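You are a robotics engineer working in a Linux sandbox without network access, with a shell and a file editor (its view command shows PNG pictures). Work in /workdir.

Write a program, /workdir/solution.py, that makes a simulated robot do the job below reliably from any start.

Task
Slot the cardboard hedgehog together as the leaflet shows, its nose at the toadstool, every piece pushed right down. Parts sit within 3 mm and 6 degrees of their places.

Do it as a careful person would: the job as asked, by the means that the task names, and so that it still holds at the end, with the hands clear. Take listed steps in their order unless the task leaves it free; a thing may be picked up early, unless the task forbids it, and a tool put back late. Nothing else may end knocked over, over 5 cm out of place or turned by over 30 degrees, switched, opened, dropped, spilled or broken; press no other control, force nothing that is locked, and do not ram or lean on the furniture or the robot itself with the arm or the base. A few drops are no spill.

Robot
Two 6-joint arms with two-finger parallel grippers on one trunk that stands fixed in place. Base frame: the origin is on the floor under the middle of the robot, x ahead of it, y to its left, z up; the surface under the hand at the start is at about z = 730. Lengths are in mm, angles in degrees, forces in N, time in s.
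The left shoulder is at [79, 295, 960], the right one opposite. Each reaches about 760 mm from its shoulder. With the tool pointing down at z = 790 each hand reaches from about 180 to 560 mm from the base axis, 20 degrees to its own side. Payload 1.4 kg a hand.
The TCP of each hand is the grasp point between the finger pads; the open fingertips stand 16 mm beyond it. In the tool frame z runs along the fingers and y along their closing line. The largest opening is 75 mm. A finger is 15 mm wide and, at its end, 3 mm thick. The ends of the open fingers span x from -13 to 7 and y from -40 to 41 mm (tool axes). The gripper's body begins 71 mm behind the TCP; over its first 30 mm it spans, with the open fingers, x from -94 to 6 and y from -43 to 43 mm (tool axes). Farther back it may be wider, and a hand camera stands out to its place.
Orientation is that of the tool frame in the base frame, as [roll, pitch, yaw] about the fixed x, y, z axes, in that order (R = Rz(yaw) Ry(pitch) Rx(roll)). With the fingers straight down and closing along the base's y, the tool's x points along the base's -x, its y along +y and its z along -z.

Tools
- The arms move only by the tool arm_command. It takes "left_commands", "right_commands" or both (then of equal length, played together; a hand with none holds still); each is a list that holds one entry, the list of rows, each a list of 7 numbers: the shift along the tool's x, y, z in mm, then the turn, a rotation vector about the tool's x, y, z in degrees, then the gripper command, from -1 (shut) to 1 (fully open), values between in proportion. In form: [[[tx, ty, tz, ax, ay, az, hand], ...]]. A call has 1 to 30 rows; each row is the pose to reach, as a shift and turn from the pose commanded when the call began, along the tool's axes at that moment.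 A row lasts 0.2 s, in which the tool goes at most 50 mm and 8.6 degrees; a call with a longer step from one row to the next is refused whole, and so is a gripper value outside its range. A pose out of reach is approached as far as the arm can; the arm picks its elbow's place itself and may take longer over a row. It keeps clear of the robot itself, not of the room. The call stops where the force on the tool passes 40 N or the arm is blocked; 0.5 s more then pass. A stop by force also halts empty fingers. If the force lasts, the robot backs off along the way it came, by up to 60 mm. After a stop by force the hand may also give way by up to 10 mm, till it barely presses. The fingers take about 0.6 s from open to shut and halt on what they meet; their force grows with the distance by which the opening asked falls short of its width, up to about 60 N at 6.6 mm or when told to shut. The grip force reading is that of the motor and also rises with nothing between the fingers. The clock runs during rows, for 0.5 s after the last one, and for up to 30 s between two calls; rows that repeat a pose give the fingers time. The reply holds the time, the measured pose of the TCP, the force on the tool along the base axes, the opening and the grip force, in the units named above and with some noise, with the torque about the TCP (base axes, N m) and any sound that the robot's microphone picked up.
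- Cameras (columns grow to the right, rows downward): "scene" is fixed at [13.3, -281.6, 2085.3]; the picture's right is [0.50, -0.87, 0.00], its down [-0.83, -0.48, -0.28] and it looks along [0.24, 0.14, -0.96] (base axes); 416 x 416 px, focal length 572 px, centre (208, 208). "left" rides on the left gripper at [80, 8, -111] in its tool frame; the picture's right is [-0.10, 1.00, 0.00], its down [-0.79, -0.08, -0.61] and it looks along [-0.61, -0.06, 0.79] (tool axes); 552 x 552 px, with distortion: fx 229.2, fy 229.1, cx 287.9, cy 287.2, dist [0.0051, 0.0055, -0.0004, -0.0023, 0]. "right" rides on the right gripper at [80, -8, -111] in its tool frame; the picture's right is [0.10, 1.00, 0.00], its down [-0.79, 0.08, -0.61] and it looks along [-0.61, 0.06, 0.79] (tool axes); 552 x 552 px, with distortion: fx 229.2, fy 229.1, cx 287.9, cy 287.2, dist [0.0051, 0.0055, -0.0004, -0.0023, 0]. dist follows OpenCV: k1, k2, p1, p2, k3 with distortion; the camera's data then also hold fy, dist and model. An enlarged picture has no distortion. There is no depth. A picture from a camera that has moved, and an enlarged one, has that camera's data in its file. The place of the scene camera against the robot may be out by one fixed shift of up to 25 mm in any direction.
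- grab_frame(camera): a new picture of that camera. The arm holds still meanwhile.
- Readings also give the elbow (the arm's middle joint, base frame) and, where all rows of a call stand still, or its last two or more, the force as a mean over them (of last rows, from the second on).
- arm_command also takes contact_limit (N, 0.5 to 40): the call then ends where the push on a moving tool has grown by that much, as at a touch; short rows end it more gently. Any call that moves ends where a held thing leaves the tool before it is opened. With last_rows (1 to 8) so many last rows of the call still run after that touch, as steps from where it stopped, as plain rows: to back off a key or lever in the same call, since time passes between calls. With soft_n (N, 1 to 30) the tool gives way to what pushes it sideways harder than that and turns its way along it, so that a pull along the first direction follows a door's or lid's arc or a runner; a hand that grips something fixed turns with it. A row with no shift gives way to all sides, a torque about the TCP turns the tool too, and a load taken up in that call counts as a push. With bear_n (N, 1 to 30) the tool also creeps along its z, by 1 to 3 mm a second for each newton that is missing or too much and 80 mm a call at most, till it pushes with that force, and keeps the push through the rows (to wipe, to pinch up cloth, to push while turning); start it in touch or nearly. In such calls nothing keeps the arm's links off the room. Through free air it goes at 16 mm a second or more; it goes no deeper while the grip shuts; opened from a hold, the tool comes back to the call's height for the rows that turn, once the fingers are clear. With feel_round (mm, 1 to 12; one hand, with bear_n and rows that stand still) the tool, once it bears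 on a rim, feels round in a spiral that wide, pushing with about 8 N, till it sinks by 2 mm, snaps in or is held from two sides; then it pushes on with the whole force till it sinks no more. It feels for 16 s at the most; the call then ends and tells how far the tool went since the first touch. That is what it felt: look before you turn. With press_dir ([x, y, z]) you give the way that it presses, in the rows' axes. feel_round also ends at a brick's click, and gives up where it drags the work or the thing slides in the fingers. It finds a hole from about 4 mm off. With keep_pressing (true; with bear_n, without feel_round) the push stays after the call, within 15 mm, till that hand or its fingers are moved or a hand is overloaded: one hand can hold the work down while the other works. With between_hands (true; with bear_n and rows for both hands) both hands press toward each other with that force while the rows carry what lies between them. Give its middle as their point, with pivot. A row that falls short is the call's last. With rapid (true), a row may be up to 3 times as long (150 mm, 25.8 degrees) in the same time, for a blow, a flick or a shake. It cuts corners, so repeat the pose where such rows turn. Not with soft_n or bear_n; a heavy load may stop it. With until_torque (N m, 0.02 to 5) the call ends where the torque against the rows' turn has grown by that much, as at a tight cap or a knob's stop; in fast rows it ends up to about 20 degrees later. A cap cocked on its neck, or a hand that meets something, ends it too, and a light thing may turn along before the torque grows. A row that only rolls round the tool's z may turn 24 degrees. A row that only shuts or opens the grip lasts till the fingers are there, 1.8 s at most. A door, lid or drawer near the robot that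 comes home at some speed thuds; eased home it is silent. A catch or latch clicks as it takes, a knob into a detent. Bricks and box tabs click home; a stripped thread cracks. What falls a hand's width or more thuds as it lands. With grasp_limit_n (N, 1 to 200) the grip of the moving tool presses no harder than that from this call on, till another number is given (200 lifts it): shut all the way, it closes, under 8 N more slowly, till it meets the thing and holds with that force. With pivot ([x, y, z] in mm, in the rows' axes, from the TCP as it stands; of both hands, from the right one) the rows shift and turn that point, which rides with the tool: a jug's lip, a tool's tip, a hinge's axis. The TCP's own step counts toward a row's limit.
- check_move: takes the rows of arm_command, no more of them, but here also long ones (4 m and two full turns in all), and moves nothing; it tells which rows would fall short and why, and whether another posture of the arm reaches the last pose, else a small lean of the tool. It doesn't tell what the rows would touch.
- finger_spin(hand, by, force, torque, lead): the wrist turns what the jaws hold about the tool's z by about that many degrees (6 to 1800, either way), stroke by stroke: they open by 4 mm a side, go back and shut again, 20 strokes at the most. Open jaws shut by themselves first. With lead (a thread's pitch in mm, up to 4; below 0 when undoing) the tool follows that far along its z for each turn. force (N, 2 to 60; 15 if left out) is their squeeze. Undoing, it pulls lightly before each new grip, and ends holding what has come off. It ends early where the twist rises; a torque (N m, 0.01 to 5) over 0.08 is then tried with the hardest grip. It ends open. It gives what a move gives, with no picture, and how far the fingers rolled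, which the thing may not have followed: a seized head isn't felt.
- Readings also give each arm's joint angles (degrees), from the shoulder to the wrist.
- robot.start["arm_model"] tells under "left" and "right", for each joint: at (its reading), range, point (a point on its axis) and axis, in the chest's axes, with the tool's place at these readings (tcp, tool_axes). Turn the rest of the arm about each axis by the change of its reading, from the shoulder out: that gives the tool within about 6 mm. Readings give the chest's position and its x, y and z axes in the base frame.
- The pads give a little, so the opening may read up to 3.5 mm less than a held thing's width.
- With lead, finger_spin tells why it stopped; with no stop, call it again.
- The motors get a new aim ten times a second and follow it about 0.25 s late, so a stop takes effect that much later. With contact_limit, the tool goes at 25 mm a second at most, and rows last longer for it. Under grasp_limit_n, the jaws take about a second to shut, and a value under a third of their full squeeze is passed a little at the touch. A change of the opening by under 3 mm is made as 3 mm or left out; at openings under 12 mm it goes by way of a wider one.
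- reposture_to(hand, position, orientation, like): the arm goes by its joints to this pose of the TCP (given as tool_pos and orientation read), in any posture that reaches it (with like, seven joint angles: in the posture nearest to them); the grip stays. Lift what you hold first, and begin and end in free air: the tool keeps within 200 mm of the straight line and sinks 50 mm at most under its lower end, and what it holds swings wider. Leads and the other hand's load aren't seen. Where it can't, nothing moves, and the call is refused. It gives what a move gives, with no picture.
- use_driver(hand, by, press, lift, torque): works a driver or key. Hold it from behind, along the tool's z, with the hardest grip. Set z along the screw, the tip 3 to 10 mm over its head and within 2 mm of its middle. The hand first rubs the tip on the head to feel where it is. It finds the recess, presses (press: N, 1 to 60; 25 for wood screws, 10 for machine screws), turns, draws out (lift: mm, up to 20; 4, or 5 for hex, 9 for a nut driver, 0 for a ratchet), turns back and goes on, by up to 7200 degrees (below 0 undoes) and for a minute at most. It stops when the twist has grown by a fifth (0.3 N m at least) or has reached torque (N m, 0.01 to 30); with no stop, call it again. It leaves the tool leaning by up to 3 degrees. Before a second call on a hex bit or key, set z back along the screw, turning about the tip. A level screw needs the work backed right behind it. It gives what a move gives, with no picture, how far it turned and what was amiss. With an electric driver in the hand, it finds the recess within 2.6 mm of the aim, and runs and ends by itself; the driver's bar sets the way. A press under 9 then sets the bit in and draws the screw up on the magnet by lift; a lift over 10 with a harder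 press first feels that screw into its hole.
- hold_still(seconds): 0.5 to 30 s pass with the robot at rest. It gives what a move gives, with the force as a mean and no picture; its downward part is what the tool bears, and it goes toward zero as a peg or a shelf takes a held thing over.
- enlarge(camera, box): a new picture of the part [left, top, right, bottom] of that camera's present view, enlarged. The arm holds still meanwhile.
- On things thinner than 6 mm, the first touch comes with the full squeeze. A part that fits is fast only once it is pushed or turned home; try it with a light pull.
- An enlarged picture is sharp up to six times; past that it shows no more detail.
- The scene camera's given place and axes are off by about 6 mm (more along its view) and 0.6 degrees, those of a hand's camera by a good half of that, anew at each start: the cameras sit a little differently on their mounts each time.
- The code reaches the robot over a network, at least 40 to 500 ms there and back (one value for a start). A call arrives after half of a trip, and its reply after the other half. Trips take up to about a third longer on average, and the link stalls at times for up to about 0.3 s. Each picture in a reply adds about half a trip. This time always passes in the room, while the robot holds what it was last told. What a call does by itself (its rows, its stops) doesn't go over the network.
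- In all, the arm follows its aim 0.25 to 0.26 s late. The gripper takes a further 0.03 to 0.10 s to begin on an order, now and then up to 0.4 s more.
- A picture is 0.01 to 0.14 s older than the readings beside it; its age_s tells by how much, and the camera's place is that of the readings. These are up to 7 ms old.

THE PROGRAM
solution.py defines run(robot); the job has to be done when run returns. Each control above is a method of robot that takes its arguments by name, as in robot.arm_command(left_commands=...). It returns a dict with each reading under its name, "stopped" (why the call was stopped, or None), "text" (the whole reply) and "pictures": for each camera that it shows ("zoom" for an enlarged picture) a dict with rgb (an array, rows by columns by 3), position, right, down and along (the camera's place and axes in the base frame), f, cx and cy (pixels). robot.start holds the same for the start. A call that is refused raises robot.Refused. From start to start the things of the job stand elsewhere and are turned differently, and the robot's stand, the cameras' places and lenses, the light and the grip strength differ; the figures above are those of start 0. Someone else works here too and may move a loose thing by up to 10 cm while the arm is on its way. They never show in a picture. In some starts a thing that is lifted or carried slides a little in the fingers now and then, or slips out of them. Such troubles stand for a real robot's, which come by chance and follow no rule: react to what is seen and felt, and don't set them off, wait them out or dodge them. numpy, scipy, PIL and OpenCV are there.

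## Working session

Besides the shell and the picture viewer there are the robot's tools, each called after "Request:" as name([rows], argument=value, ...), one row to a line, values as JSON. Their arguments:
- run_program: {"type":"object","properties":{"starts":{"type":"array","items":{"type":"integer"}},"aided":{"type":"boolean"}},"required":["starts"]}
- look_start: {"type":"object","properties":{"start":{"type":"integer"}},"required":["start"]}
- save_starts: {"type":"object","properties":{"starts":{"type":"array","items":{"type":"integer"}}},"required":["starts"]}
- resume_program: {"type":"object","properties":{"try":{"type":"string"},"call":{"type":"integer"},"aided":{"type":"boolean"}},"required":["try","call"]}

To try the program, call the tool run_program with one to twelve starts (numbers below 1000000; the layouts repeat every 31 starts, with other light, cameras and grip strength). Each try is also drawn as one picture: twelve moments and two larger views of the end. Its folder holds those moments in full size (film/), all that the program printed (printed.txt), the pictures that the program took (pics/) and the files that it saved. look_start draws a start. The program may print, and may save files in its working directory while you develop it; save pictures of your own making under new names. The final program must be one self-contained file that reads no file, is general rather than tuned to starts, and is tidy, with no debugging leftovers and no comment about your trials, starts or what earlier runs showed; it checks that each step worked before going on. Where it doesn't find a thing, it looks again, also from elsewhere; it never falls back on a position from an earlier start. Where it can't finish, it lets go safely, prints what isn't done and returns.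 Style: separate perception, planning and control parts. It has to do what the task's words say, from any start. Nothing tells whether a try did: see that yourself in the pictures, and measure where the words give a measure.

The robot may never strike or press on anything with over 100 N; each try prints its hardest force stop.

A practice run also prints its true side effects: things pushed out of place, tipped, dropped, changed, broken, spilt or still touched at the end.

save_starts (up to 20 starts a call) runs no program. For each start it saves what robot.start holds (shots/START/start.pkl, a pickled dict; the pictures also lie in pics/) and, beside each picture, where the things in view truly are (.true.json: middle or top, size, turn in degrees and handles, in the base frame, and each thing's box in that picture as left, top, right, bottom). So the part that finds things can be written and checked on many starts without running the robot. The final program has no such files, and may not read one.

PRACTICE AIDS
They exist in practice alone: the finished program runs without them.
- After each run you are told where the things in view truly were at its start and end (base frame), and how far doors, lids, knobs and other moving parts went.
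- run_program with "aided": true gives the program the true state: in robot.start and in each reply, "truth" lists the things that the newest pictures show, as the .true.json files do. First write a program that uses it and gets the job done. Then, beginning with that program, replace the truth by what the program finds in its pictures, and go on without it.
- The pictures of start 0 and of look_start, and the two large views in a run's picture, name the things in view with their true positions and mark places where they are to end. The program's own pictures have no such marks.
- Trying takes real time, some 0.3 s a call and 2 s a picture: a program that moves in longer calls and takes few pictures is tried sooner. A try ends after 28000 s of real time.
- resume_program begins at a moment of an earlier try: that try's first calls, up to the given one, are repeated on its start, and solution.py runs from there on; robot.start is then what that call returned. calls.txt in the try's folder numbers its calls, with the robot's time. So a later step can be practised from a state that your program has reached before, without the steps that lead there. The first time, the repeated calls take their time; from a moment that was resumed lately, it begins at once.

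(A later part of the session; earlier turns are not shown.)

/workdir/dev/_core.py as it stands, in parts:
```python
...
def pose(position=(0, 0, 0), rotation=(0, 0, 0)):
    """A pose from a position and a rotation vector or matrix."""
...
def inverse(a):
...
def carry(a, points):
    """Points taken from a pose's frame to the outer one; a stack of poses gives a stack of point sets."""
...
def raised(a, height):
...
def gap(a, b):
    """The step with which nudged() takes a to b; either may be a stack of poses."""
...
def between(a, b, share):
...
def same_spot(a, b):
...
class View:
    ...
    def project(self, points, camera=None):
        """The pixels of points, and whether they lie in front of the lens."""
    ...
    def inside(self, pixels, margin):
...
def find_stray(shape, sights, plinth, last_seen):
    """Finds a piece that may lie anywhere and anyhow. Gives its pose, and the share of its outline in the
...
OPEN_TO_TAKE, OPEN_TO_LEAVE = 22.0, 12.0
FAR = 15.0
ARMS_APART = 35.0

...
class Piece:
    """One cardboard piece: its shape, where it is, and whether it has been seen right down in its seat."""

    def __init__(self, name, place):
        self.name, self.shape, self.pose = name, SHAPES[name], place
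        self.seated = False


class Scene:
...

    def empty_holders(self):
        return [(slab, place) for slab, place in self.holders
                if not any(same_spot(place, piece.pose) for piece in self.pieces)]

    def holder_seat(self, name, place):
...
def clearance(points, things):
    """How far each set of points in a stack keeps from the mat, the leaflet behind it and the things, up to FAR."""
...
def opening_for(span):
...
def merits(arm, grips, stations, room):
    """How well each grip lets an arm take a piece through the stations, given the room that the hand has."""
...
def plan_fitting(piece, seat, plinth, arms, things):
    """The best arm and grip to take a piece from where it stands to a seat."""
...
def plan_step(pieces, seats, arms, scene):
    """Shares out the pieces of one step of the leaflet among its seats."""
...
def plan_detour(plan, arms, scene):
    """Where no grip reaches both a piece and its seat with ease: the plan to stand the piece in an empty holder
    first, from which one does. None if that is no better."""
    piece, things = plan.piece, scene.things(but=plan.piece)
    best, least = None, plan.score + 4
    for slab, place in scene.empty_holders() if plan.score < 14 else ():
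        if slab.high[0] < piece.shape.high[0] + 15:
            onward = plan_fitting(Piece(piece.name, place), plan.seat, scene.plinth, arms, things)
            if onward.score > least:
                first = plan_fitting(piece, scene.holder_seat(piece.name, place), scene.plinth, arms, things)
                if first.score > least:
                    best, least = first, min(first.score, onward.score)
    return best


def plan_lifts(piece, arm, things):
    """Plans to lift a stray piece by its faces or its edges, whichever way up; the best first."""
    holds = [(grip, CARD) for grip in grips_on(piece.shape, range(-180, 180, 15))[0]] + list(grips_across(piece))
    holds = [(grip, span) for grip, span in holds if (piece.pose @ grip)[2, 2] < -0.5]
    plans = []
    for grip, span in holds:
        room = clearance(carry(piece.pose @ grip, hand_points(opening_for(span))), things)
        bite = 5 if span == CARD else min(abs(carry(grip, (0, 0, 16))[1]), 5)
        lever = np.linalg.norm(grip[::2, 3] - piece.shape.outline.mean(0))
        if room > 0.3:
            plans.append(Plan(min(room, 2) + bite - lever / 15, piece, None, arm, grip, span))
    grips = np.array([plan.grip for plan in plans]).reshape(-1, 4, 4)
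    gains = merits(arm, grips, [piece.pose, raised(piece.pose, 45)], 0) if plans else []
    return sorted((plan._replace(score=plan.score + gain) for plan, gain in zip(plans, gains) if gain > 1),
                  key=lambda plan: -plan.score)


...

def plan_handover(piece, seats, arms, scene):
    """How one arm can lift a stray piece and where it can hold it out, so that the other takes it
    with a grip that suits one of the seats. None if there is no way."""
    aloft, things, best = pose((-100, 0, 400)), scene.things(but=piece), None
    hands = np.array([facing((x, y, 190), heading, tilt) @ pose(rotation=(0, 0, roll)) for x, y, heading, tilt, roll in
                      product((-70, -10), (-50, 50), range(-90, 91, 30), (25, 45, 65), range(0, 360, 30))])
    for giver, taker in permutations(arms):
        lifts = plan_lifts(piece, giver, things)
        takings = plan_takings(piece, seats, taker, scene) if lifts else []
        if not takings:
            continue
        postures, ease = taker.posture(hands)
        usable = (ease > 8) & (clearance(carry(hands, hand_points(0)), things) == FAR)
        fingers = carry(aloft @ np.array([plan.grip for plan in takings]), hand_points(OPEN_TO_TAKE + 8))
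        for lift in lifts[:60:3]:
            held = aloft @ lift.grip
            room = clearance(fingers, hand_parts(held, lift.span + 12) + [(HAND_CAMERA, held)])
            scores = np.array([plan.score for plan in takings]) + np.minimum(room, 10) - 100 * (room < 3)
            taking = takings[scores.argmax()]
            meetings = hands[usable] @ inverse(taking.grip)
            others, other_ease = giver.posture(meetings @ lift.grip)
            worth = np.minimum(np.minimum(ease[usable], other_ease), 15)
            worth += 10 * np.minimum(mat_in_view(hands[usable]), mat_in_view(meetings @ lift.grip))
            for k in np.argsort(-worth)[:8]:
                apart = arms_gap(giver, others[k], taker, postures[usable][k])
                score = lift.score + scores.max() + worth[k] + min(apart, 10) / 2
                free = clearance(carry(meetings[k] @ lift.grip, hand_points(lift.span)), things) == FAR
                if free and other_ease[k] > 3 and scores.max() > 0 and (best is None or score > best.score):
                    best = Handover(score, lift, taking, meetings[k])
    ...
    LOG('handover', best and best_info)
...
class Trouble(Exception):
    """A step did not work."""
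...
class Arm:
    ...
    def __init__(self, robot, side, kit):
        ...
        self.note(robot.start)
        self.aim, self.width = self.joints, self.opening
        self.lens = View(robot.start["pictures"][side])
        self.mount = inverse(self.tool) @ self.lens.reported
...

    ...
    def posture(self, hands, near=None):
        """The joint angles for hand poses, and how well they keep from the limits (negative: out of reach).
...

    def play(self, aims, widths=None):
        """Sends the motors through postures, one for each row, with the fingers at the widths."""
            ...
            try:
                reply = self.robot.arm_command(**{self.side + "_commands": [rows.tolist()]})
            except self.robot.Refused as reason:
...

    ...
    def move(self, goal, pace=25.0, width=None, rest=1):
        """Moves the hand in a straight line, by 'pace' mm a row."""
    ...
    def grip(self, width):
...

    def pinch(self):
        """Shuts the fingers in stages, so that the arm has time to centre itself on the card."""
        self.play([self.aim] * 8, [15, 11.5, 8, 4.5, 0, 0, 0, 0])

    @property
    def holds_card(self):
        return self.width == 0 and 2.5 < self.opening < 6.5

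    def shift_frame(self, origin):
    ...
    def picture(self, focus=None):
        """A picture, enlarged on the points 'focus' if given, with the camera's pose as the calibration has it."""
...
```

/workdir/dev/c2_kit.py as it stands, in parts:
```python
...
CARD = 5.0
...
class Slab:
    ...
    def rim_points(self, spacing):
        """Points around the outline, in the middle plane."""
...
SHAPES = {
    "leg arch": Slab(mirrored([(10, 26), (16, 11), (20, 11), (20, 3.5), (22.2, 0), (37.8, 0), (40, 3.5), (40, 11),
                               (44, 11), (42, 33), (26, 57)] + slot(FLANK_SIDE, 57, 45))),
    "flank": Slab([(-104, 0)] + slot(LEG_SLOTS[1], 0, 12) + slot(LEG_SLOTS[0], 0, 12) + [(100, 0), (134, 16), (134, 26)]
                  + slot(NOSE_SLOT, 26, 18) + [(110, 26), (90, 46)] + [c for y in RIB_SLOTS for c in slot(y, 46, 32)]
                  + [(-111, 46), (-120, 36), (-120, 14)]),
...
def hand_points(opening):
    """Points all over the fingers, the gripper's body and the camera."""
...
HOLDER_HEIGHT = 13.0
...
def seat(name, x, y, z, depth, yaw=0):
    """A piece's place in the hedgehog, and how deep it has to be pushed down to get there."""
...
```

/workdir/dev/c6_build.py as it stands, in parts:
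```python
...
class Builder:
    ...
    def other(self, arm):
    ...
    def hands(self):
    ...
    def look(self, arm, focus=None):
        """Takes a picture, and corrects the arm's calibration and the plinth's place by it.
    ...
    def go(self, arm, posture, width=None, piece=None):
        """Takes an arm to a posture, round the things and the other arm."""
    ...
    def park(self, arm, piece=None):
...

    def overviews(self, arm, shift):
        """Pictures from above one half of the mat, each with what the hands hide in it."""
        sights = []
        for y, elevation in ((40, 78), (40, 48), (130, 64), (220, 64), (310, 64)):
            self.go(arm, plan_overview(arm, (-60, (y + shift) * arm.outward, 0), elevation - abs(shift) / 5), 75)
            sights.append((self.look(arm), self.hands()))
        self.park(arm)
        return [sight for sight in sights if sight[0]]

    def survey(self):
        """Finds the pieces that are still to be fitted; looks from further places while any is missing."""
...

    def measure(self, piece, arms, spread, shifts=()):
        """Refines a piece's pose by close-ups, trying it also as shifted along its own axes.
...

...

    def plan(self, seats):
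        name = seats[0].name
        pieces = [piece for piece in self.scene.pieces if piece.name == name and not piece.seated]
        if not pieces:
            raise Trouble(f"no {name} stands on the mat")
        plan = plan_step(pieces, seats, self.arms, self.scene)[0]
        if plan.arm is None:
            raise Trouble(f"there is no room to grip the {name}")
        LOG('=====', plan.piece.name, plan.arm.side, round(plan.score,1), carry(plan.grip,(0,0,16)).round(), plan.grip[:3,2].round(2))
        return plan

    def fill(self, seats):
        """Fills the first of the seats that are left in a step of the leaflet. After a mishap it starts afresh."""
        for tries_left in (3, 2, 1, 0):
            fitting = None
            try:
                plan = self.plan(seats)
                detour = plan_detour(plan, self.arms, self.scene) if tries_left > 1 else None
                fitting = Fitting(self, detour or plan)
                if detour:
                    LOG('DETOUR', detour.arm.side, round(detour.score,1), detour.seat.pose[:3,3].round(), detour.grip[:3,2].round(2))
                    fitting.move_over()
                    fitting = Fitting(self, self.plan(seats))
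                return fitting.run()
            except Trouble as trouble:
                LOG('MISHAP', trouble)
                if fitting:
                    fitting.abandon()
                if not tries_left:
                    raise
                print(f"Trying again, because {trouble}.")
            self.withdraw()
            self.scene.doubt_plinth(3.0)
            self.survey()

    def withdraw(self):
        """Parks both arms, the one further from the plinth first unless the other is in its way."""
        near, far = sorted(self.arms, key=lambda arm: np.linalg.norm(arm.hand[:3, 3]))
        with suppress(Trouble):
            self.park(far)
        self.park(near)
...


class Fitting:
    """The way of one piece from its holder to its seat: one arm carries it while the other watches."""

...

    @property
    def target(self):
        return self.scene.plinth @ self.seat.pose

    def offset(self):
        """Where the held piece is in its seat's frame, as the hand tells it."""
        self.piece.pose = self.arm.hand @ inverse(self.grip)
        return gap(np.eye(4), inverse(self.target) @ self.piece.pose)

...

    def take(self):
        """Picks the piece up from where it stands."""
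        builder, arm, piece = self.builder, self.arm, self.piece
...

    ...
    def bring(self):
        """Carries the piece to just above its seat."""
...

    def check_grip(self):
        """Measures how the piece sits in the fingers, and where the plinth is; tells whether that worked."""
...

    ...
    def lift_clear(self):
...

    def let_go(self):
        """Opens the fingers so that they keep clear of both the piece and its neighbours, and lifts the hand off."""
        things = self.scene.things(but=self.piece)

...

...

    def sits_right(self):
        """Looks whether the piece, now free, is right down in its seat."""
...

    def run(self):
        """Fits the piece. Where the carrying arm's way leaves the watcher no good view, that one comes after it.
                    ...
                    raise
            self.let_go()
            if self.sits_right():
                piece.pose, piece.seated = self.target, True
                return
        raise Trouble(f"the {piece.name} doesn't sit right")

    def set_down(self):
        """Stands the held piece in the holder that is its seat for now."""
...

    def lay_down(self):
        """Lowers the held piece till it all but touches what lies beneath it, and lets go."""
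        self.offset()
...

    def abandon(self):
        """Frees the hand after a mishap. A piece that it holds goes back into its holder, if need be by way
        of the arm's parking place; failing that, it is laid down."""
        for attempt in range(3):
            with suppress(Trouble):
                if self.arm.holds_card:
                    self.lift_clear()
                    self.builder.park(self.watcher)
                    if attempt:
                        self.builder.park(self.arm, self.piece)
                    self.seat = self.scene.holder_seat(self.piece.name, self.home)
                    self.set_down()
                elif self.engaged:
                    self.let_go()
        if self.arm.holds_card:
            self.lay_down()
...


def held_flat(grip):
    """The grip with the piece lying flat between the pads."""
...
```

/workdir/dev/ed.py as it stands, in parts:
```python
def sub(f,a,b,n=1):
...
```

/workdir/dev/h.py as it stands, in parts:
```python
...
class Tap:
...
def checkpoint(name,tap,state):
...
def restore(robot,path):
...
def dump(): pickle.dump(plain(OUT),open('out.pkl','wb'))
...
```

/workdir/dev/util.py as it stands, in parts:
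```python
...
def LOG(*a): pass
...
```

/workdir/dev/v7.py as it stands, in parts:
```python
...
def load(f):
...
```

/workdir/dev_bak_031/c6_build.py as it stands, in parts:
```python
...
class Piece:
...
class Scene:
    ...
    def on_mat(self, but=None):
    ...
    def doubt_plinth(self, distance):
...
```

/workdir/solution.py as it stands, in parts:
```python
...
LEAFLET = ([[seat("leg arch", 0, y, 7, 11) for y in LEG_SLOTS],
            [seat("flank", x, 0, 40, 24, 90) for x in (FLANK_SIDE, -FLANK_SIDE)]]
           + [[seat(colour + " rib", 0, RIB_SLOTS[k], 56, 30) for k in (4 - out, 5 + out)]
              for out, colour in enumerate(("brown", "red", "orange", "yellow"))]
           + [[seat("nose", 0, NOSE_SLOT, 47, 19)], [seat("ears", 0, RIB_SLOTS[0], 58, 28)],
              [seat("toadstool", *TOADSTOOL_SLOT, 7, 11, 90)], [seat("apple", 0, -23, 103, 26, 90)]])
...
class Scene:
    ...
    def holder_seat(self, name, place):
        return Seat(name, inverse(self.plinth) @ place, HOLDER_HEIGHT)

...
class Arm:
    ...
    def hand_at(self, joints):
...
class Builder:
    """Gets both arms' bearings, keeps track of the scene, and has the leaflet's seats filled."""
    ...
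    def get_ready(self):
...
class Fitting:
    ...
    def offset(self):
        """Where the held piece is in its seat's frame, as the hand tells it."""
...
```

```bash
cd /workdir; for f in dev/h.py dev/t3.py dev/t5.py dev/mk.sh dev/drops.py dev/hand3.py dev/ed.py dev/an.py; do echo "## $f"; cat $f; done; ls dev; ls runs/046_start966330 | head -30
```

```text
## dev/h.py
import pickle, glob, os, time, sys
np.set_printoptions(suppress=True,linewidth=170)
class Tap:
    def __init__(s,robot,n=0): s.r=robot; s.n=n; s.start=robot.start; s.Refused=robot.Refused
    def __getattr__(s,name):
        if name.startswith('__') or name=='r': raise AttributeError(name)
        f=getattr(s.r,name)
        def g(**k):
            s.n+=1
            return f(**k)
        return g
    def __getstate__(s): return dict(n=s.n)
def checkpoint(name,tap,state):
    import copyreg
    for c in list(globals().values()):
        if isinstance(c,type) and c.__module__==Tap.__module__: pass
    class P(pickle.Pickler):
        def persistent_id(self,o):
            if isinstance(o,type) and globals().get(o.__name__) is o: return ('cls',o.__name__)
            if isinstance(o,Slab):
                for k,v in SHAPES.items():
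                    if v is o: return ('shape',k)
    P(open(f'ck_{name}.pkl','wb')).dump((tap,state)); LOG('CK',name,'call',tap.n)
def restore(robot,path):
    class U(pickle.Unpickler):
        def persistent_load(self,p): return globals()[p[1]] if p[0]=='cls' else SHAPES[p[1]]
    tap,state=U(open(path,'rb')).load(); tap.r=robot; tap.start=robot.start; tap.Refused=robot.Refused
    return tap,state
OUT={}
def keep(name,v,extra=None):
    OUT[name]=dict(rgb=v.rgb.astype(np.uint8),pose=v.pose,focal=v.focal,centre=v.centre,dist=v.distortion,extra=extra)
def plain(o):
    if isinstance(o,Slab): return ('slab',o.outline,o.half*2)
    if isinstance(o,dict): return {k:plain(v) for k,v in o.items()}
    if isinstance(o,(list,tuple)): return [plain(v) for v in o]
    return o
def dump(): pickle.dump(plain(OUT),open('out.pkl','wb'))
View0={}
def watch(o,point,size):
    px=View0[o.side].project(np.array(point))[0]; h=size*229/np.linalg.norm(point-View0[o.side].pose[:3,3])/2
    return o.zoom([px[0]-h,px[1]-h,px[0]+h,px[1]+h])
KP=np.radians([80,80,80,10,10,10])*1000
def give(a,q,hand,point,force):
    tool,J=a.chain.forward(q)
    M=np.cross(np.asarray(point)-hand[:3,3],force)
    return (np.degrees(J[:3].T@np.asarray(force,float))+J[3:].T@M)/KP
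_LF=[]
def LOG(*a):
    if not _LF: _LF.append(open('log.txt','w'))
    print(*[str(x).replace('np.int64','').replace('np.float64','') for x in a],file=_LF[0],flush=True)
## dev/t3.py

_run=run
_fill=Builder.fill
def _f(self,seats):
    checkpoint(str(sum(p.seated for p in self.scene.pieces)),self.arms[0].robot,self)
    return _fill(self,seats)
Builder.fill=_f
def run(robot):
  try:
    if RESUME:
        robot,b=restore(robot,RESUME)
        todo=[seats[k:] for seats in LEAFLET for k in range(len(seats))]
        for seats in todo[sum(p.seated for p in b.scene.pieces):LAST]: b.fill(seats)
        b.withdraw()
    else: _run(Tap(robot))
  finally:
    dump(); sys.stdout.flush()
RESUME=None
LAST=99
## dev/t5.py

class Dropped(Exception): pass
DROP={'on':False}
TRUTH={}
_bring=Fitting.bring
def bring(self):
    if DROP['on']:
        arm=self.arm; DROP['f']=self
        def play(aims,widths=None):
            k=RNG.integers(1,len(aims)-2)
            del arm.play
            LOG('DROP at row',k,'of',len(aims), arm.hand_at(aims[k])[:3,3].round())
            arm.play(aims[:k+4],np.where(np.arange(len(aims))<k,0,12)[:k+4])
            raise Dropped
        arm.play=play
    _bring(self)
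Fitting.bring=bring
class Tap2(Tap):
    def __getattr__(s,name):
        g=Tap.__getattr__(s,name)
        def h(**k):
            r=g(**k)
            if name=='grab_frame': TRUTH['last']=r.get('truth')
            return r
        return h
def run(robot):
  global RNG
  RNG=np.random.default_rng(int(np.sum(robot.start['pictures']['scene']['rgb'])))
  try:
    tap=Tap2(robot); b=Builder(tap); b.get_ready()
    todo=[seats[k:] for seats in LEAFLET for k in range(len(seats))]
    n=RNG.integers(0,13)
    for seats in todo[:n]: b.fill(seats)
    DROP['on']=True
    for i,seats in enumerate(todo[n:n+4]):
        try: b.fill(seats)
        except Dropped: pass
        f=DROP['f']; f.abandon(); b.withdraw(); b.scene.doubt_plinth(3.0)
        DROP['p']=f.piece
        checkpoint(f'd{i}',tap,b)
        truth=[]
        for arm in b.arms:
            for j,(v,bl) in enumerate(b.overviews(arm,0)):
                keep(f'd{i}_{arm.side}{j}',v,(b.scene.plinth,bl))
                truth.append(TRUTH['last'])
        v=b.arms[0].robot.grab_frame(camera='scene'); truth.append(TRUTH['last'])
        OUT[f'd{i}']=dict(name=f.piece.name,index=b.scene.pieces.index(f.piece),truth=truth,kits=[a.calibration.kit for a in b.arms])
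        b.scene.pieces.remove(f.piece)
  finally:
    dump(); sys.stdout.flush()
## dev/mk.sh
#!/bin/bash
cd /workdir; cat dev/c[0-9]_*.py "$@" > solution.py; python3 -m py_compile solution.py
## dev/drops.py
from ck import *
KEY={'leg arch':'leg arch','flank':'hedgehog flank','nose':'nose piece','ears':'ear piece','apple':'card apple','toadstool':'card toadstool'}
def cases(run):
    for d in sorted(glob.glob(f'/workdir/runs/{run}*')):
        o=pickle.load(open(d+'/out.pkl','rb')); taken=[]
        for i in range(16):
            if f'd{i}' not in o: continue
            e=o[f'd{i}']; b=loadck(f'{d}/ck_d{i}.pkl'); piece=b.scene.pieces[e['index']]
            key=KEY.get(e['name'],e['name'].replace(' rib',' spiny rib'))
            allt={(x['name'],tuple(x['centre'])):x for t in e['truth'] for x in t or []}
            base=np.array(ORG[d.split('start')[1]]+[750.]); shift=np.r_[b.scene.plinth[:2,3],0]-base
            mids=[carry(p.pose,(p.shape.low+p.shape.high)/2) for p in b.scene.pieces if p is not piece and p.name==piece.name]+taken
            c=[x for x in allt.values() if x['name']==key and all(np.linalg.norm(np.array(x['centre'])+shift-m)>6 for m in mids)]
            tr=c[-1] if c else None
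            if tr: tr=dict(tr,mid=np.array(tr['centre'])+shift); taken.append(tr['mid'])
            views=[(mkview(v),) for k,v in o.items() if k.startswith(f'd{i}_')]
            yield d[-12:].split('t')[-1]+f'/{i}',b,piece,tr,[(v[0],v[0].extra[1]) for v in views]
ORG={'67461':[475,-50],'198427':[475,-50],'966330':[475,-50],'750810':[475,0],'303769':[425,-100],'232512':[475,50],'60130':[475,0],'475515':[425,-50]}
if __name__=='__main__':
  ims=[]
  for tag,b,piece,tr,sights in cases('046'):
    print(tag,piece.name,tr and (tr['mid'].round().tolist(),tr['yaw'],tr['tilt'],tr['foot_top_z']))
    if tr:
        best=None
        for v,bl in sights:
            px,ok=v.project(tr['mid'][None]); 
            if ok[0] and v.inside(px,50)[0] and unblocked(v.pose[:3,3],tr['mid'][None]+[[0,0,0],[30,0,0],[-30,0,0],[0,30,0],[0,-30,0]],bl,3).all():
                dd=np.linalg.norm(v.pose[:3,3]-tr['mid'])
                if best is None or dd<best[0]: best=(dd,v,px[0])
        if best:
            dd,v,px=best; h=int(229*90/dd)
            im=cv2.getRectSubPix(v.rgb.astype(np.uint8),(2*h,2*h),tuple(map(float,px)))
            im=cv2.resize((255*(im/255)**.7).astype(np.uint8),(190,190),interpolation=cv2.INTER_CUBIC)
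            cv2.putText(im,f"{tag} {piece.name} {tr['tilt']}",(2,12),0,0.38,(255,255,0)); ims.append(im)
  save('/workdir/drops.png',tile(ims,7))
## dev/hand3.py
from drops import *
res={}
for f in ('0123','4567'): res.update(pickle.load(open(f'stray{f}.pkl','rb')))
todo=[seats[k:] for seats in LEAFLET for k in range(len(seats))]
for want in ('198427/2','303769/0'):
  for tag,b,piece,tr,sights in cases('046_start'+want[:-2]):
    if tag!=want: continue
    piece.pose=res[tag]; things=b.scene.things(but=piece)
    seat=[s[0] for s in todo[sum(p.seated for p in b.scene.pieces):] if s[0].name==piece.name][0]
    for giver,taker in permutations(b.arms):
        lifts=plan_lifts(piece,giver,things); tk=plan_takings(piece,[seat],taker,b.scene)
        print(tag,giver.side,len(lifts),len(tk))
        if lifts and tk:
            aloft=pose((-100,0,400))
            fingers = carry(aloft @ np.array([plan.grip for plan in tk]), hand_points(OPEN_TO_TAKE + 8))
            for l in lifts[::5]:
                held=aloft@l.grip
                print('  ',round(l.score,1),round(l.span),l.grip[:3,3].round(),l.grip[:3,0].round(1),clearance(fingers, hand_parts(held, l.span + 12) + [(HAND_CAMERA, held)]).max().round(1))
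## dev/ed.py
def sub(f,a,b,n=1):
    s=open(f).read(); assert s.count(a)>=1,(f,a); assert n!=1 or s.count(a)==1,(f,a,s.count(a)); open(f,'w').write(s.replace(a,b))
G,K,S,P,A,B,R=['/workdir/dev/'+f for f in ('c1_geom.py','c2_kit.py','c3_see.py','c4_plan.py','c5_arm.py','c6_build.py','c7_run.py')]
## dev/an.py
import glob,re,sys
import numpy as np
np.set_printoptions(suppress=True,linewidth=170)
V='-v' in sys.argv
sits=[];took=[]
for f in sorted(sum([glob.glob(f'/workdir/runs/{a}*/log.txt') for a in sys.argv[1:] if a[0]!='-'],[])):
    L=[l for l in open(f).read().split('\n') if not l.startswith('     J')]; tag=f.split('/')[-2][9:]; cur=''; out=[]
    for i,l in enumerate(L):
        if l.startswith('====='): cur=' '.join(l.split('[')[0].split()[1:-1])
        m=re.match(r'measure ([a-z ]+) \[([^\]]*)\] \[([^\]]*)\] (.*)',l)
        if m:
            d=np.array(m[2].split(),float); s=np.array(m[3].split(),float)
            if L[i+1].startswith('SITS'):
                sits.append(np.r_[np.abs(d),s])
                if np.abs(d).max()>1.8 or s.max()<0.5: out.append(f'sits {cur} {d} {s}')
            elif len(s)==1:
                if np.abs(d[:3]).max()>3 or s[0]<0.45 or abs(d[1])>1.5: out.append(f'take {cur} {d} {s}')
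            elif np.abs(d).max()>3.5 or s[0]<0.4 or s[1]<0.3: out.append(f'grip {cur} {d} {s}')
        m=re.match(r'took \[([^\]]*)\] (\S+)',l)
        if m:
            d=np.array(m[1].split(),float); took.append(np.abs(d))
            if abs(d[1])>1.5 or np.abs(d).max()>3: out.append(f'took {cur} {d}')
        if re.match('RETRY|REPOST|MISHAP|STOPPED',l): out.append(f'{l[:90]} ({cur})')
    n=sum('UNSOUND' in l for l in L); dt=sum('DETOUR' in l for l in L)
    print(tag,f'unsound {n} detours {dt}:','; '.join(dict.fromkeys(out))[:600 if not V else 5000])
print('sits',len(sits),np.max(sits,0).round(1),np.min(sits,0)[6:].round(2)); print('took',np.percentile(took,[50,99,100],axis=0).round(1).tolist())
G.pkl
_core.py
an.py
b2.py
b3.py
ba.py
ba1.py
bad.py
bad2.py
base0.py
bl.py
bl2.py
c1_geom.py
c2_kit.py
c3_see.py
c4_plan.py
c5_arm.py
c6_build.py
c7_run.py
camlib.py
catch.py
ck.py
d1.py
d2.py
d3.py
d3h.py
d4.py
d5.py
d6.py
d7.py
drops.py
dry.py
dry2.py
dry3.py
dry4.py
dry5.py
drysum.py
e40.py
e41.py
e42.py
e43.py
e44.py
e45.py
e46.py
e47.py
e48.py
ed.py
f1.py
f2.py
f3.py
f4.py
f5.py
f6.py
f7.py
faces.py
fitm.py
g1.py
g2.py
gaps.py
h.py
hand.py
hand2.py
hand3.py
hv.py
id1.py
id2.py
kin.py
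mk.sh
mont.py
old_arm.py
p5.py
p6.py
pl.py
pl2.py
pl3.py
pl4.py
r42.py
r43.py
r44.py
reach.py
res.sh
s1.py
s1.txt
s2.py
s2.txt
show.py
sits.py
sl.py
st.py
stray.pkl
stray.py
stray0123.pkl
stray4567.pkl
strip.py
t1.py
t2.py
t3.py
t4.py
t5.py
t_shapes.py
util.py
v1.py
v2.py
v3.py
v4.py
v5.py
v6.py
v7.py
v8.py
w1.py
calls.txt
ck_d0.pkl
ck_d1.pkl
ck_d2.pkl
ck_d3.pkl
film
film.png
log.txt
out.pkl
pics
printed.txt
solution.py
```

```bash
cd /workdir/dev; cp -r /workdir/dev /workdir/dev_bak_046 2>/dev/null; cat > e49.py <<'EOF'
from ed import *
# ---- planning
sub(P,'''    """One cardboard piece: its shape, where it is, and whether it has been seen right down in its seat."""

    def __init__(self, name, place):
        self.name, self.shape, self.pose = name, SHAPES[name], place
        self.seated = False
''','''    """One cardboard piece: its shape, where it is, the holder that it stood in last, whether it has been seen
    right down in its seat, and whether a mishap may have left it lying anyhow."""

    def __init__(self, name, place):
        self.name, self.shape, self.pose, self.home = name, SHAPES[name], place, place
        self.seated = self.astray = False
''')
sub(P,'''    def empty_holders(self):
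        return [(slab, place) for slab, place in self.holders
                if not any(same_spot(place, piece.pose) for piece in self.pieces)]
''','''    def holders_for(self, piece):
        """The places of the empty holders that have room for a piece."""
        rim, things = piece.shape.rim_points(10) + (0, 0, HOLDER_HEIGHT + 2), self.things(but=piece)
        return [place for slab, place in self.holders
                if slab.high[0] < piece.shape.high[0] + 15 and clearance(carry(place, rim), things) > 1]
''')
sub(P,'''    for slab, place in scene.empty_holders() if plan.score < 14 else ():
        if slab.high[0] < piece.shape.high[0] + 15:
            onward = plan_fitting(Piece(piece.name, place), plan.seat, scene.plinth, arms, things)
            if onward.score > least:
                first = plan_fitting(piece, scene.holder_seat(piece.name, place), scene.plinth, arms, things)
                if first.score > least:
                    best, least = first, min(first.score, onward.score)
''','''    for place in scene.holders_for(piece) if plan.score < 14 else ():
        onward = plan_fitting(Piece(piece.name, place), plan.seat, scene.plinth, arms, things)
        if onward.score > least:
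            first = plan_fitting(piece, scene.holder_seat(piece.name, place), scene.plinth, arms, things)
            if first.score > least:
                best, least = first, min(first.score, onward.score)
''')
sub(P,'''def plan_handover(piece, seats, arms, scene):
    """How one arm can lift a stray piece and where it can hold it out, so that the other takes it
    with a grip that suits one of the seats. None if there is no way."""
''','''def plan_handover(piece, seat, arms, scene):
    """How one arm can lift a stray piece and where it can hold it out, so that the other takes it
    with a grip that suits its seat or an empty holder. None if there is no way."""
    seats = [seat] + [scene.holder_seat(piece.name, place) for place in scene.holders_for(piece)]
''')
sub(P,'''        postures, ease = taker.posture(hands)
''','''        postures, ease = taker.posture(hands)
        ease = np.minimum(ease, taker.posture(hands @ DRAWN_BACK)[1])
''')
sub(P,'''            others, other_ease = giver.posture(meetings @ lift.grip)
''','''            others, other_ease = giver.posture(meetings @ lift.grip)
            other_ease = np.minimum(other_ease, giver.posture(meetings @ lift.grip @ DRAWN_BACK)[1])
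''')
sub(P,'''FAR = 15.0
''','''DRAWN_BACK = pose((0, 0, -70))
FAR = 15.0
''')
sub(P,'''    gains = merits(arm, grips, [piece.pose, raised(piece.pose, 45)], 0) if plans else []
''','''    gains = merits(arm, grips, [piece.pose, raised(piece.pose, 45)], 0) if plans else []
''')
# ---- arm
sub(A,'''        self.aim, self.width = self.joints, self.opening
''','''        self.aim, self.width, self.span = self.joints, self.opening, CARD
''')
sub(A,'''    def play(self, aims, widths=None):''','''    def play(self, aims, widths=None, **options):''')
sub(A,'''self.robot.arm_command(**{self.side + "_commands": [rows.tolist()]})''','''self.robot.arm_command(**{self.side + "_commands": [rows.tolist()]}, **options)''')
sub(A,'''    def pinch(self):
        """Shuts the fingers in stages, so that the arm has time to centre itself on the card."""
        self.play([self.aim] * 8, [15, 11.5, 8, 4.5, 0, 0, 0, 0])

    @property
    def holds_card(self):
        return self.width == 0 and 2.5 < self.opening < 6.5
''','''    def pinch(self, span):
        """Shuts the fingers in stages, so that the arm has time to centre itself on the card.
        From edge to edge they press only lightly, or it might buckle."""
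        self.span = span
        widths = [span + 10, span + 6.5, span + 3, span - 0.5, 0, 0, 0, 0]
        self.play([self.aim] * 8, widths, grasp_limit_n=200 if span == CARD else 10)

    @property
    def holds_card(self):
        return self.width == 0 and abs(self.opening + 0.5 - self.span) < 1.6 + 0.08 * self.span
''')
# ---- job
sub(B,'''    def overviews(self, arm, shift):
        """Pictures from above one half of the mat, each with what the hands hide in it."""
''','''    def overviews(self, arm, shift, focus=None):
        """Pictures from above one half of the mat, and close-ups of the points 'focus' if given.
        Each comes with what the hands hide in it."""
''')
sub(B,'''            sights.append((self.look(arm), self.hands()))
        self.park(arm)
        return [sight for sight in sights if sight[0]]
''','''            view = self.look(arm)
            if view:
                sights.append((view, self.hands()))
            if view and focus is not None and view.inside(view.project(focus)[0], 0).all():
                sights.append((arm.picture(focus), self.hands()))
        self.park(arm)
        return sights
''')
sub(B,'''    def measure(self, piece, arms, spread, shifts=()):''','''    def seek(self, piece):
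        """Looks for a stray piece till close-ups bear out the best guess; tells whether they do."""
        sights, others = [], self.scene.on_mat(but=piece)
        for shift in (0, 45, -30, 20):
            guess = piece.pose
            for arm in self.arms:
                seen = self.overviews(arm, shift, carry(guess, piece.shape.rim_points(20)))
                sights += [(view, others + hands) for view, hands in seen]
            piece.pose, share = find_stray(piece.shape, sights, self.scene.plinth, guess)
            LOG('seek', piece.name, len(sights), round(share,2), gap(np.eye(4), piece.pose).round(1), piece.pose[:3,1].round(2))
            if share > 0.55 and same_spot(guess, piece.pose):
                return True
        return False

    def measure(self, piece, arms, spread, shifts=()):''')
s=open(B).read()
a=s.index('    def plan(self, seats):'); b=s.index('    def withdraw(self):')
s=s[:a]+'''    def plan(self, seats):
        """The plan for the first of the seats. A stray piece goes first, because it may lie in the way."""
        pieces = [piece for piece in self.scene.pieces if piece.name == seats[0].name and not piece.seated]
        if not pieces:
            raise Trouble(f"no {seats[0].name} stands on the mat")
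        plan = plan_step([piece for piece in pieces if piece.astray] or pieces, seats, self.arms, self.scene)[0]
        LOG('=====', plan.piece.name, plan.arm and plan.arm.side, round(plan.score,1), plan.arm and (carry(plan.grip,(0,0,16)).round(), plan.grip[:3,2].round(2)))
        return plan

    def hand_over(self, handover):
        """One arm lifts a stray piece and holds it out for the other. Gives the plan which that one goes on with."""
        with Hold(self, handover.giving) as giver:
            giver.take()
            giver.carry_to(handover.meeting)
            self.look(giver.arm)
            giver.confirm_hold()
            with Hold(self, handover.taking) as taker:
                taker.seize([giver.arm, taker.arm], [2, 2, 2, 4, 4, 4])
                giver.let_go()
        return handover.taking._replace(grip=taker.grip)

    def attempt(self, seats, detours):
        """Gets a piece into the first of the seats, if need be by way of the other hand or an empty holder."""
        plan = self.plan(seats)
        leg = detours and plan_detour(plan, self.arms, self.scene) or plan
        handover = plan.piece.astray and leg.score < 8 and plan_handover(plan.piece, seats[0], self.arms, self.scene)
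        if handover:
            leg = self.hand_over(handover)
        if leg.seat.depth == HOLDER_HEIGHT:
            LOG('DETOUR', leg.arm.side, round(leg.score,1), leg.seat.pose[:3,3].round(), leg.grip[:3,2].round(2))
            with Fitting(self, leg) as fitting:
                fitting.move_over()
            leg = self.plan(seats)
        with Fitting(self, leg) as fitting:
            fitting.run()

    def fill(self, seats):
        """Fills the first of the seats that are left in a step of the leaflet. After a mishap it looks afresh."""
        for tries_left in range(4, -1, -1):
            try:
                return self.attempt(seats, tries_left > 1)
            except Trouble as trouble:
                LOG('MISHAP', trouble)
                if not tries_left:
                    raise
                print(f"Trying again, because {trouble}.")
            self.withdraw()
            self.scene.doubt_plinth(3.0)
            if not any(self.seek(piece) for piece in self.scene.pieces if piece.astray):
                self.survey()

'''+s[b:]
a=s.index('class Fitting:'); b=s.index('    @property\n    def target')
s=s[:a]+'''class Hold:
    """One arm's hold on a piece, from gripping it to letting go. A 'with' block frees the hand after a mishap."""

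    def __init__(self, builder, plan):
        if plan.arm is None:
            raise Trouble(f"there is no room to grip the {plan.piece.name}")
        self.builder, self.scene = builder, builder.scene
        self.piece, self.arm, self.grip, self.span = plan.piece, plan.arm, plan.grip, plan.span
        self.start, self.engaged = plan.piece.pose, plan.arm.holds_card

    def __enter__(self):
        return self

    def __exit__(self, kind, *_):
        if kind is Trouble:
            self.abandon()
            self.piece.pose, self.piece.astray = self.start, True

    def track(self):
        self.piece.pose = self.arm.hand @ inverse(self.grip)

    def confirm_hold(self):
        self.track()
        if not self.arm.holds_card:
            raise Trouble(f"the {self.piece.name} has slipped out of the fingers")

    def drawn_back(self, hand):
        """Where a hand is free of the piece: above one that stands in a slot, else back along the fingers."""
        return hand @ DRAWN_BACK if self.piece.astray else raised(hand, 45)

    def seize(self, lookers, spread):
        """Comes near the piece, has it measured by some arms' cameras, and grips it."""
        builder, arm, piece = self.builder, self.arm, self.piece
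        builder.go(arm, arm.posture(self.drawn_back(piece.pose @ self.grip))[0], opening_for(self.span))
        for looker in lookers:
            builder.look(looker)
        if max(builder.measure(piece, lookers, spread, [(0, 2, 0), (0, -2, 0)])) < 0.25:
            raise Trouble(f"the {piece.name} isn't seen where it was")
        self.engaged, goal = True, piece.pose @ self.grip
        arm.move(between(goal, self.drawn_back(goal), 0.18), pace=10)
        builder.look(arm)
        arm.move(goal, pace=4)
        arm.pinch(self.span)
        if not arm.holds_card:
            raise Trouble(f"the fingers missed the {piece.name}")
        builder.look(arm)
        LOG('took', gap(self.grip, inverse(piece.pose) @ arm.hand).round(1), arm.opening, arm.force)
        if self.span == CARD:
            self.grip = held_flat(inverse(piece.pose) @ arm.hand)

    def take(self):
        """Picks the piece up, unless the arm holds it already."""
        if not self.arm.holds_card:
            standing = [1.2, 1, 0.3, 1, 0.3, min(1.2, 60 / self.piece.shape.high[0])]
            self.seize([self.arm], [1] * 6 if self.piece.astray else standing)
            self.arm.move(raised(self.arm.hand, 35), pace=5)
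        self.confirm_hold()

    def carry_to(self, place):
        self.track()
        self.builder.go(self.arm, self.arm.posture(place @ self.grip)[0], piece=self.piece)
        self.track()

    def let_go(self):
        """Opens the fingers so that they keep clear of both the piece and its neighbours, and draws the hand back."""
        things = self.scene.things(but=self.piece)

        def room(play):
            return min(play / 2, clearance(carry(self.arm.hand, hand_points(self.span + play)), things))

        self.arm.grip(self.span + max((OPEN_TO_LEAVE - CARD, 11, 15), key=room))
        self.arm.move(self.drawn_back(self.arm.hand), pace=7)
        self.engaged = False

    def lay_down(self):
        """Lowers the held piece till it all but touches what lies beneath it."""
        self.track()
        body = np.r_[carry(self.arm.hand, hand_points(self.span)), carry(self.piece.pose, self.piece.shape.rim_points(5))]
        drops = np.arange(2.0, 400, 2)
        free = clearance(body - drops[:, None, None] * (0, 0, 1), self.scene.things(but=self.piece)) > 2
        self.arm.move(raised(self.arm.hand, 2 - drops[free.argmin()]), pace=10)

    def abandon(self):
        with suppress(Trouble):
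            if self.arm.holds_card:
                self.lay_down()
        for _ in range(3):
            with suppress(Trouble):
                if self.engaged:
                    self.let_go()


class Fitting(Hold):
    """The way of one piece to its seat: one arm carries it while the other watches."""

    def __init__(self, builder, plan):
        super().__init__(builder, plan)
        self.seat, self.watcher = plan.seat, builder.other(plan.arm)

'''+s[b:]
a=s.index('    def take(self):\n        """Picks the piece up from'); b=s.index('    def check_grip')
s=s[:a]+'''    def bring(self):
        """Carries the piece to just above its seat."""
        self.piece.astray = False
        self.carry_to(raised(self.target, self.seat.depth + 16))

'''+s[b:]
a=s.index('    def let_go(self):\n        """Opens the fingers so that they keep clear of both the piece and its neighbours, and lifts'); b=s.index('    def sits_right')
s=s[:a]+s[b:]
a=s.index('    def lay_down(self):\n        """Lowers the held piece till it all but touches what lies beneath it, and'); b=s.index('def held_flat')
s=s[:a]+'''    def abandon(self):
        """A piece that is still held goes back into its holder, if need be by way of the arm's parking place."""
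        for attempt in range(3):
            with suppress(Trouble):
                if self.arm.holds_card:
                    self.lift_clear()
                    self.builder.park(self.watcher)
                    if attempt:
                        self.builder.park(self.arm, self.piece)
                    self.seat = self.scene.holder_seat(self.piece.name, self.piece.home)
                    self.set_down()
        super().abandon()


'''+s[b:]
open(B,'w').write(s)
sub(B,'''        self.piece.pose = self.arm.hand @ inverse(self.grip)
        return gap(np.eye(4), inverse(self.target) @ self.piece.pose)''','''        self.track()
        return gap(np.eye(4), inverse(self.target) @ self.piece.pose)''')
sub(B,'''        self.let_go()
        self.piece.pose = self.target

    def move_over(self):
        """Takes the piece from its holder to another."""''','''        self.let_go()
        self.start = self.piece.pose = self.piece.home = self.target

    def move_over(self):
        """Takes the piece to the holder that is its seat for now."""''')
EOF
PYTHONPATH=. python3 e49.py; grep -n "self.offset()$" c6_build.py; grep -n "depth" c2_kit.py; sed -n 1,20p ck.py; cat dry5.py | head -40
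```

```text
341:        self.offset()
344:        return self.offset()
351:        return self.offset()
386:        self.offset()
415:        return self.offset()
477:            self.offset()
159:Seat = namedtuple("Seat", "name pose depth")
162:def seat(name, x, y, z, depth, yaw=0):
164:    return Seat(name, pose((x, y, z), (0, 0, yaw)), depth)
from util import *
import _core
class Tap:
    def __setstate__(s,d): s.__dict__.update(d)
def loadck(path):
    class U(pickle.Unpickler):
        def persistent_load(self,p): return (Tap if p[1].startswith('Tap') else getattr(_core,p[1])) if p[0]=='cls' else SHAPES[p[1]]
    return U(open(path,'rb')).load()[1]
def lastck(run): return loadck(max(glob.glob(run+'/ck_*.pkl'),key=lambda f:int(f.split('_')[-1][:-4])))
def allsightings(run):
    out={0:{},1:{}}
    for f in glob.glob(run+'/ck_*.pkl'):
        b=loadck(f)
        for k,a in enumerate(b.arms):
            for q,c in a.calibration.sightings: out[k][tuple(np.round(q/4).astype(int))]=(q,c)
    return b,[list(o.values()) for o in out.values()]
from dry import *
for d,s in zip(sys.argv[1::2],sys.argv[2::2]): print(*[str(x).replace('np.float64','') for x in one((f'/workdir/runs/{d}/ck_0.pkl',int(s)))],sep=' | ')
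```

```bash
cd /workdir/dev; cat > e50.py <<'EOF'
from ed import *
sub(B,'''        self.start, self.engaged = plan.piece.pose, plan.arm.holds_card''','''        self.engaged = plan.arm.holds_card''')
sub(B,'''self.piece.pose, self.piece.astray = self.start, True''','''self.piece.pose, self.piece.astray = self.piece.home, True''')
sub(B,'''self.start = self.piece.pose = self.piece.home = self.target''','''self.piece.pose = self.piece.home = self.target''')
sub(K,'''Seat = namedtuple("Seat", "name pose depth")''','''Seat = namedtuple("Seat", "name pose depth final", defaults=[True])''')
sub(P,'''inverse(self.plinth) @ place, HOLDER_HEIGHT)''','''inverse(self.plinth) @ place, HOLDER_HEIGHT, final=False)''')
sub(B,'''        if leg.seat.depth == HOLDER_HEIGHT:''','''        if not leg.seat.final:''')
sub(B,'''        self.offset()
        self.builder.look(self.arm)''','''        self.track()
        self.builder.look(self.arm)''')
sub(B,'''        self.offset()
        return False''','''        self.track()
        return False''')
sub(B,'''pace=4)
            self.offset()''','''pace=4)
            self.track()''')
EOF
PYTHONPATH=. python3 e50.py
cat > t6.py <<'EOF'

DROP={'on':0}
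_bring=Fitting.bring
def bring(self):
    if DROP['on']:
        DROP['on']-=1
        arm=self.arm
        def play(aims,widths=None):
            k=RNG.integers(1,max(len(aims)-2,2))
            del arm.play
            LOG('DROP at row',k,'of',len(aims), arm.hand_at(aims[min(k,len(aims)-1)])[:3,3].round())
            arm.play(aims[:k+4],np.where(np.arange(len(aims))<k,0,12)[:k+4])
            arm.grip(0)
            raise Trouble('dropped on purpose')
        arm.play=play
    _bring(self)
Fitting.bring=bring
_attempt=Builder.attempt
NCK=[0]
def attempt(self,seats,detours):
    if any(p.astray for p in self.scene.pieces):
        NCK[0]+=1; checkpoint(f's{NCK[0]}',self.arms[0].robot,self)
    return _attempt(self,seats,detours)
Builder.attempt=attempt
class Tap2(Tap): pass
def run(robot):
  global RNG
  RNG=np.random.default_rng(int(np.sum(robot.start['pictures']['scene']['rgb'])))
  todo=[seats[k:] for seats in LEAFLET for k in range(len(seats))]
  try:
    if RESUME:
        tap,b=restore(robot,RESUME)
        if OLD:
            i=pickle.load(open(os.path.dirname(RESUME)+'/out.pkl','rb'))[RESUME[-6:-4]]['index']
            for p in b.scene.pieces: p.home,p.astray=p.pose,False
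            for a in b.arms: a.span=CARD
            b.scene.pieces[i].astray=True
            b.seek(b.scene.pieces[i])
        b.fill(todo[sum(p.seated for p in b.scene.pieces)])
    else:
        b=Builder(Tap(robot)); b.get_ready()
        n=RNG.integers(0,17-COUNT)
        for seats in todo[:n]: b.fill(seats)
        for seats in todo[n:n+COUNT]:
            DROP['on']=1
            b.fill(seats); LOG('RECOVERED',seats[0].name); print('recovered',seats[0].name)
    b.withdraw()
  except Trouble as t:
    print('STOP',t); b.withdraw()
  finally:
    dump(); sys.stdout.flush()
RESUME=None
OLD=False
COUNT=4
EOF
cat > /workdir/dev/r6.sh <<'EOF'
#!/bin/bash
# r6.sh CKPATH [OLD]
cd /workdir; dev/mk.sh dev/h.py dev/t6.py; echo "RESUME='/workdir/runs/$1'; OLD=${2:-False}" >> solution.py
EOF
chmod +x r6.sh; ./r6.sh 046_start966330/ck_d0.pkl True; grep CK ../runs/046_start966330/log.txt; python3 -m pyflakes ../solution.py 2>&1 | head
```

```text
CK d0 call 92
CK d1 call 131
CK d2 call 170
CK d3 call 207
python3.13: No module named pyflakes
```

Request:
resume_program(try="046_start966330", call=92)

```text
start 966330: the program crashed; ended at 186 s after 0 calls; force stops 0; side effects: none; picture: runs/047_start966330/film.png
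truly, at the start (base frame, mm): leg arch middle [500.0, 260.0, 778.0], turned -90.0 degrees; leg arch middle [500.0, -360.0, 778.0], turned -90.0 degrees; hedgehog flank middle [350.0, -43.0, 773.0], turned -90.0 degrees; hedgehog flank middle [295.0, -43.0, 773.0], turned -90.0 degrees; yellow spiny rib middle [500.0, 170.0, 777.0], turned -90.0 degrees; orange spiny rib middle [500.0, 125.0, 781.0], turned -90.0 degrees; red spiny rib middle [335.0, 215.0, 785.0], turned -90.0 degrees; brown spiny rib middle [335.0, 125.0, 788.0], turned -90.0 degrees; brown spiny rib middle [335.0, -315.0, 788.0], turned -90.0 degrees; red spiny rib middle [335.0, -225.0, 785.0], turned -90.0 degrees; orange spiny rib middle [500.0, -270.0, 781.0], turned -90.0 degrees; yellow spiny rib middle [335.0, -270.0, 777.0], turned -90.0 degrees; ear piece middle [500.0, 215.0, 775.0], turned -90.0 degrees; nose piece middle [500.0, -225.0, 767.0], turned -90.0 degrees; card apple middle [335.0, -360.0, 783.0], turned 0.0 degrees; card toadstool middle [335.0, 260.0, 776.0], turned 0.0 degrees
truly, at the end (base frame, mm): leg arch middle [475.0, -4.0, 785.0], turned -90.0 degrees; leg arch middle [475.0, -147.0, 770.0], turned 90.0 degrees; hedgehog flank middle [350.0, -43.0, 773.0], turned -90.0 degrees; hedgehog flank middle [295.0, -43.0, 773.0], turned -90.0 degrees; yellow spiny rib middle [500.0, 170.0, 777.0], turned -90.0 degrees; orange spiny rib middle [500.0, 125.0, 781.0], turned -90.0 degrees; red spiny rib middle [335.0, 215.0, 785.0], turned -90.0 degrees; brown spiny rib middle [335.0, 125.0, 788.0], turned -90.0 degrees; brown spiny rib middle [335.0, -315.0, 788.0], turned -90.0 degrees; red spiny rib middle [335.0, -225.0, 785.0], turned -90.0 degrees; orange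 spiny rib middle [500.0, -270.0, 781.0], turned -90.0 degrees; yellow spiny rib middle [335.0, -270.0, 777.0], turned -90.0 degrees; ear piece middle [500.0, 215.0, 775.0], turned -90.0 degrees; nose piece middle [500.0, -225.0, 767.0], turned -90.0 degrees; card apple middle [335.0, -360.0, 783.0], turned 0.0 degrees; card toadstool middle [335.0, 260.0, 776.0], turned 0.0 degrees
Traceback (most recent call last):
  File "solution.py", line 2086, in run
    RNG=np.random.default_rng(int(np.sum(robot.start['pictures']['scene']['rgb'])))
                                         ~~~~~~~~~~~~~~~~~~~~~~~^^^^^^^^^
KeyError: 'scene'
```

```bash
cd /workdir/dev; python3 - <<'EOF'
s=open('t6.py').read()
s=s.replace("  RNG=np.random.default_rng(int(np.sum(robot.start['pictures']['scene']['rgb'])))\n","  RNG=np.random.default_rng(0 if RESUME else int(np.sum(robot.start['pictures']['scene']['rgb'])))\n")
open('t6.py','w').write(s)
EOF
./r6.sh 046_start966330/ck_d0.pkl True
```

```text
(no output)
```

Request:
resume_program(try="046_start966330", call=92)

```text
start 966330: the program ran to its end; ended at 430 s after 132 calls; force stops 0; side effects: none; picture: runs/048_start966330/film.png
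truly, at the start (base frame, mm): leg arch middle [500.0, 260.0, 778.0], turned -90.0 degrees; leg arch middle [500.0, -360.0, 778.0], turned -90.0 degrees; hedgehog flank middle [350.0, -43.0, 773.0], turned -90.0 degrees; hedgehog flank middle [295.0, -43.0, 773.0], turned -90.0 degrees; yellow spiny rib middle [500.0, 170.0, 777.0], turned -90.0 degrees; orange spiny rib middle [500.0, 125.0, 781.0], turned -90.0 degrees; red spiny rib middle [335.0, 215.0, 785.0], turned -90.0 degrees; brown spiny rib middle [335.0, 125.0, 788.0], turned -90.0 degrees; brown spiny rib middle [335.0, -315.0, 788.0], turned -90.0 degrees; red spiny rib middle [335.0, -225.0, 785.0], turned -90.0 degrees; orange spiny rib middle [500.0, -270.0, 781.0], turned -90.0 degrees; yellow spiny rib middle [335.0, -270.0, 777.0], turned -90.0 degrees; ear piece middle [500.0, 215.0, 775.0], turned -90.0 degrees; nose piece middle [500.0, -225.0, 767.0], turned -90.0 degrees; card apple middle [335.0, -360.0, 783.0], turned 0.0 degrees; card toadstool middle [335.0, 260.0, 776.0], turned 0.0 degrees
truly, at the end (base frame, mm): leg arch middle [474.0, -2.0, 785.0], turned -90.0 degrees; leg arch middle [474.0, -117.0, 785.0], turned 90.0 degrees; hedgehog flank middle [350.0, -43.0, 773.0], turned -90.0 degrees; hedgehog flank middle [295.0, -43.0, 773.0], turned -90.0 degrees; yellow spiny rib middle [500.0, 170.0, 777.0], turned -90.0 degrees; orange spiny rib middle [500.0, 125.0, 781.0], turned -90.0 degrees; red spiny rib middle [335.0, 215.0, 785.0], turned -90.0 degrees; brown spiny rib middle [335.0, 125.0, 788.0], turned -90.0 degrees; brown spiny rib middle [335.0, -315.0, 788.0], turned -90.0 degrees; red spiny rib middle [335.0, -225.0, 785.0], turned -90.0 degrees; orange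 spiny rib middle [500.0, -270.0, 781.0], turned -90.0 degrees; yellow spiny rib middle [335.0, -270.0, 777.0], turned -90.0 degrees; ear piece middle [500.0, 215.0, 775.0], turned -90.0 degrees; nose piece middle [500.0, -225.0, 767.0], turned -90.0 degrees; card apple middle [335.0, -360.0, 783.0], turned 0.0 degrees; card toadstool middle [335.0, 260.0, 776.0], turned 0.0 degrees
```

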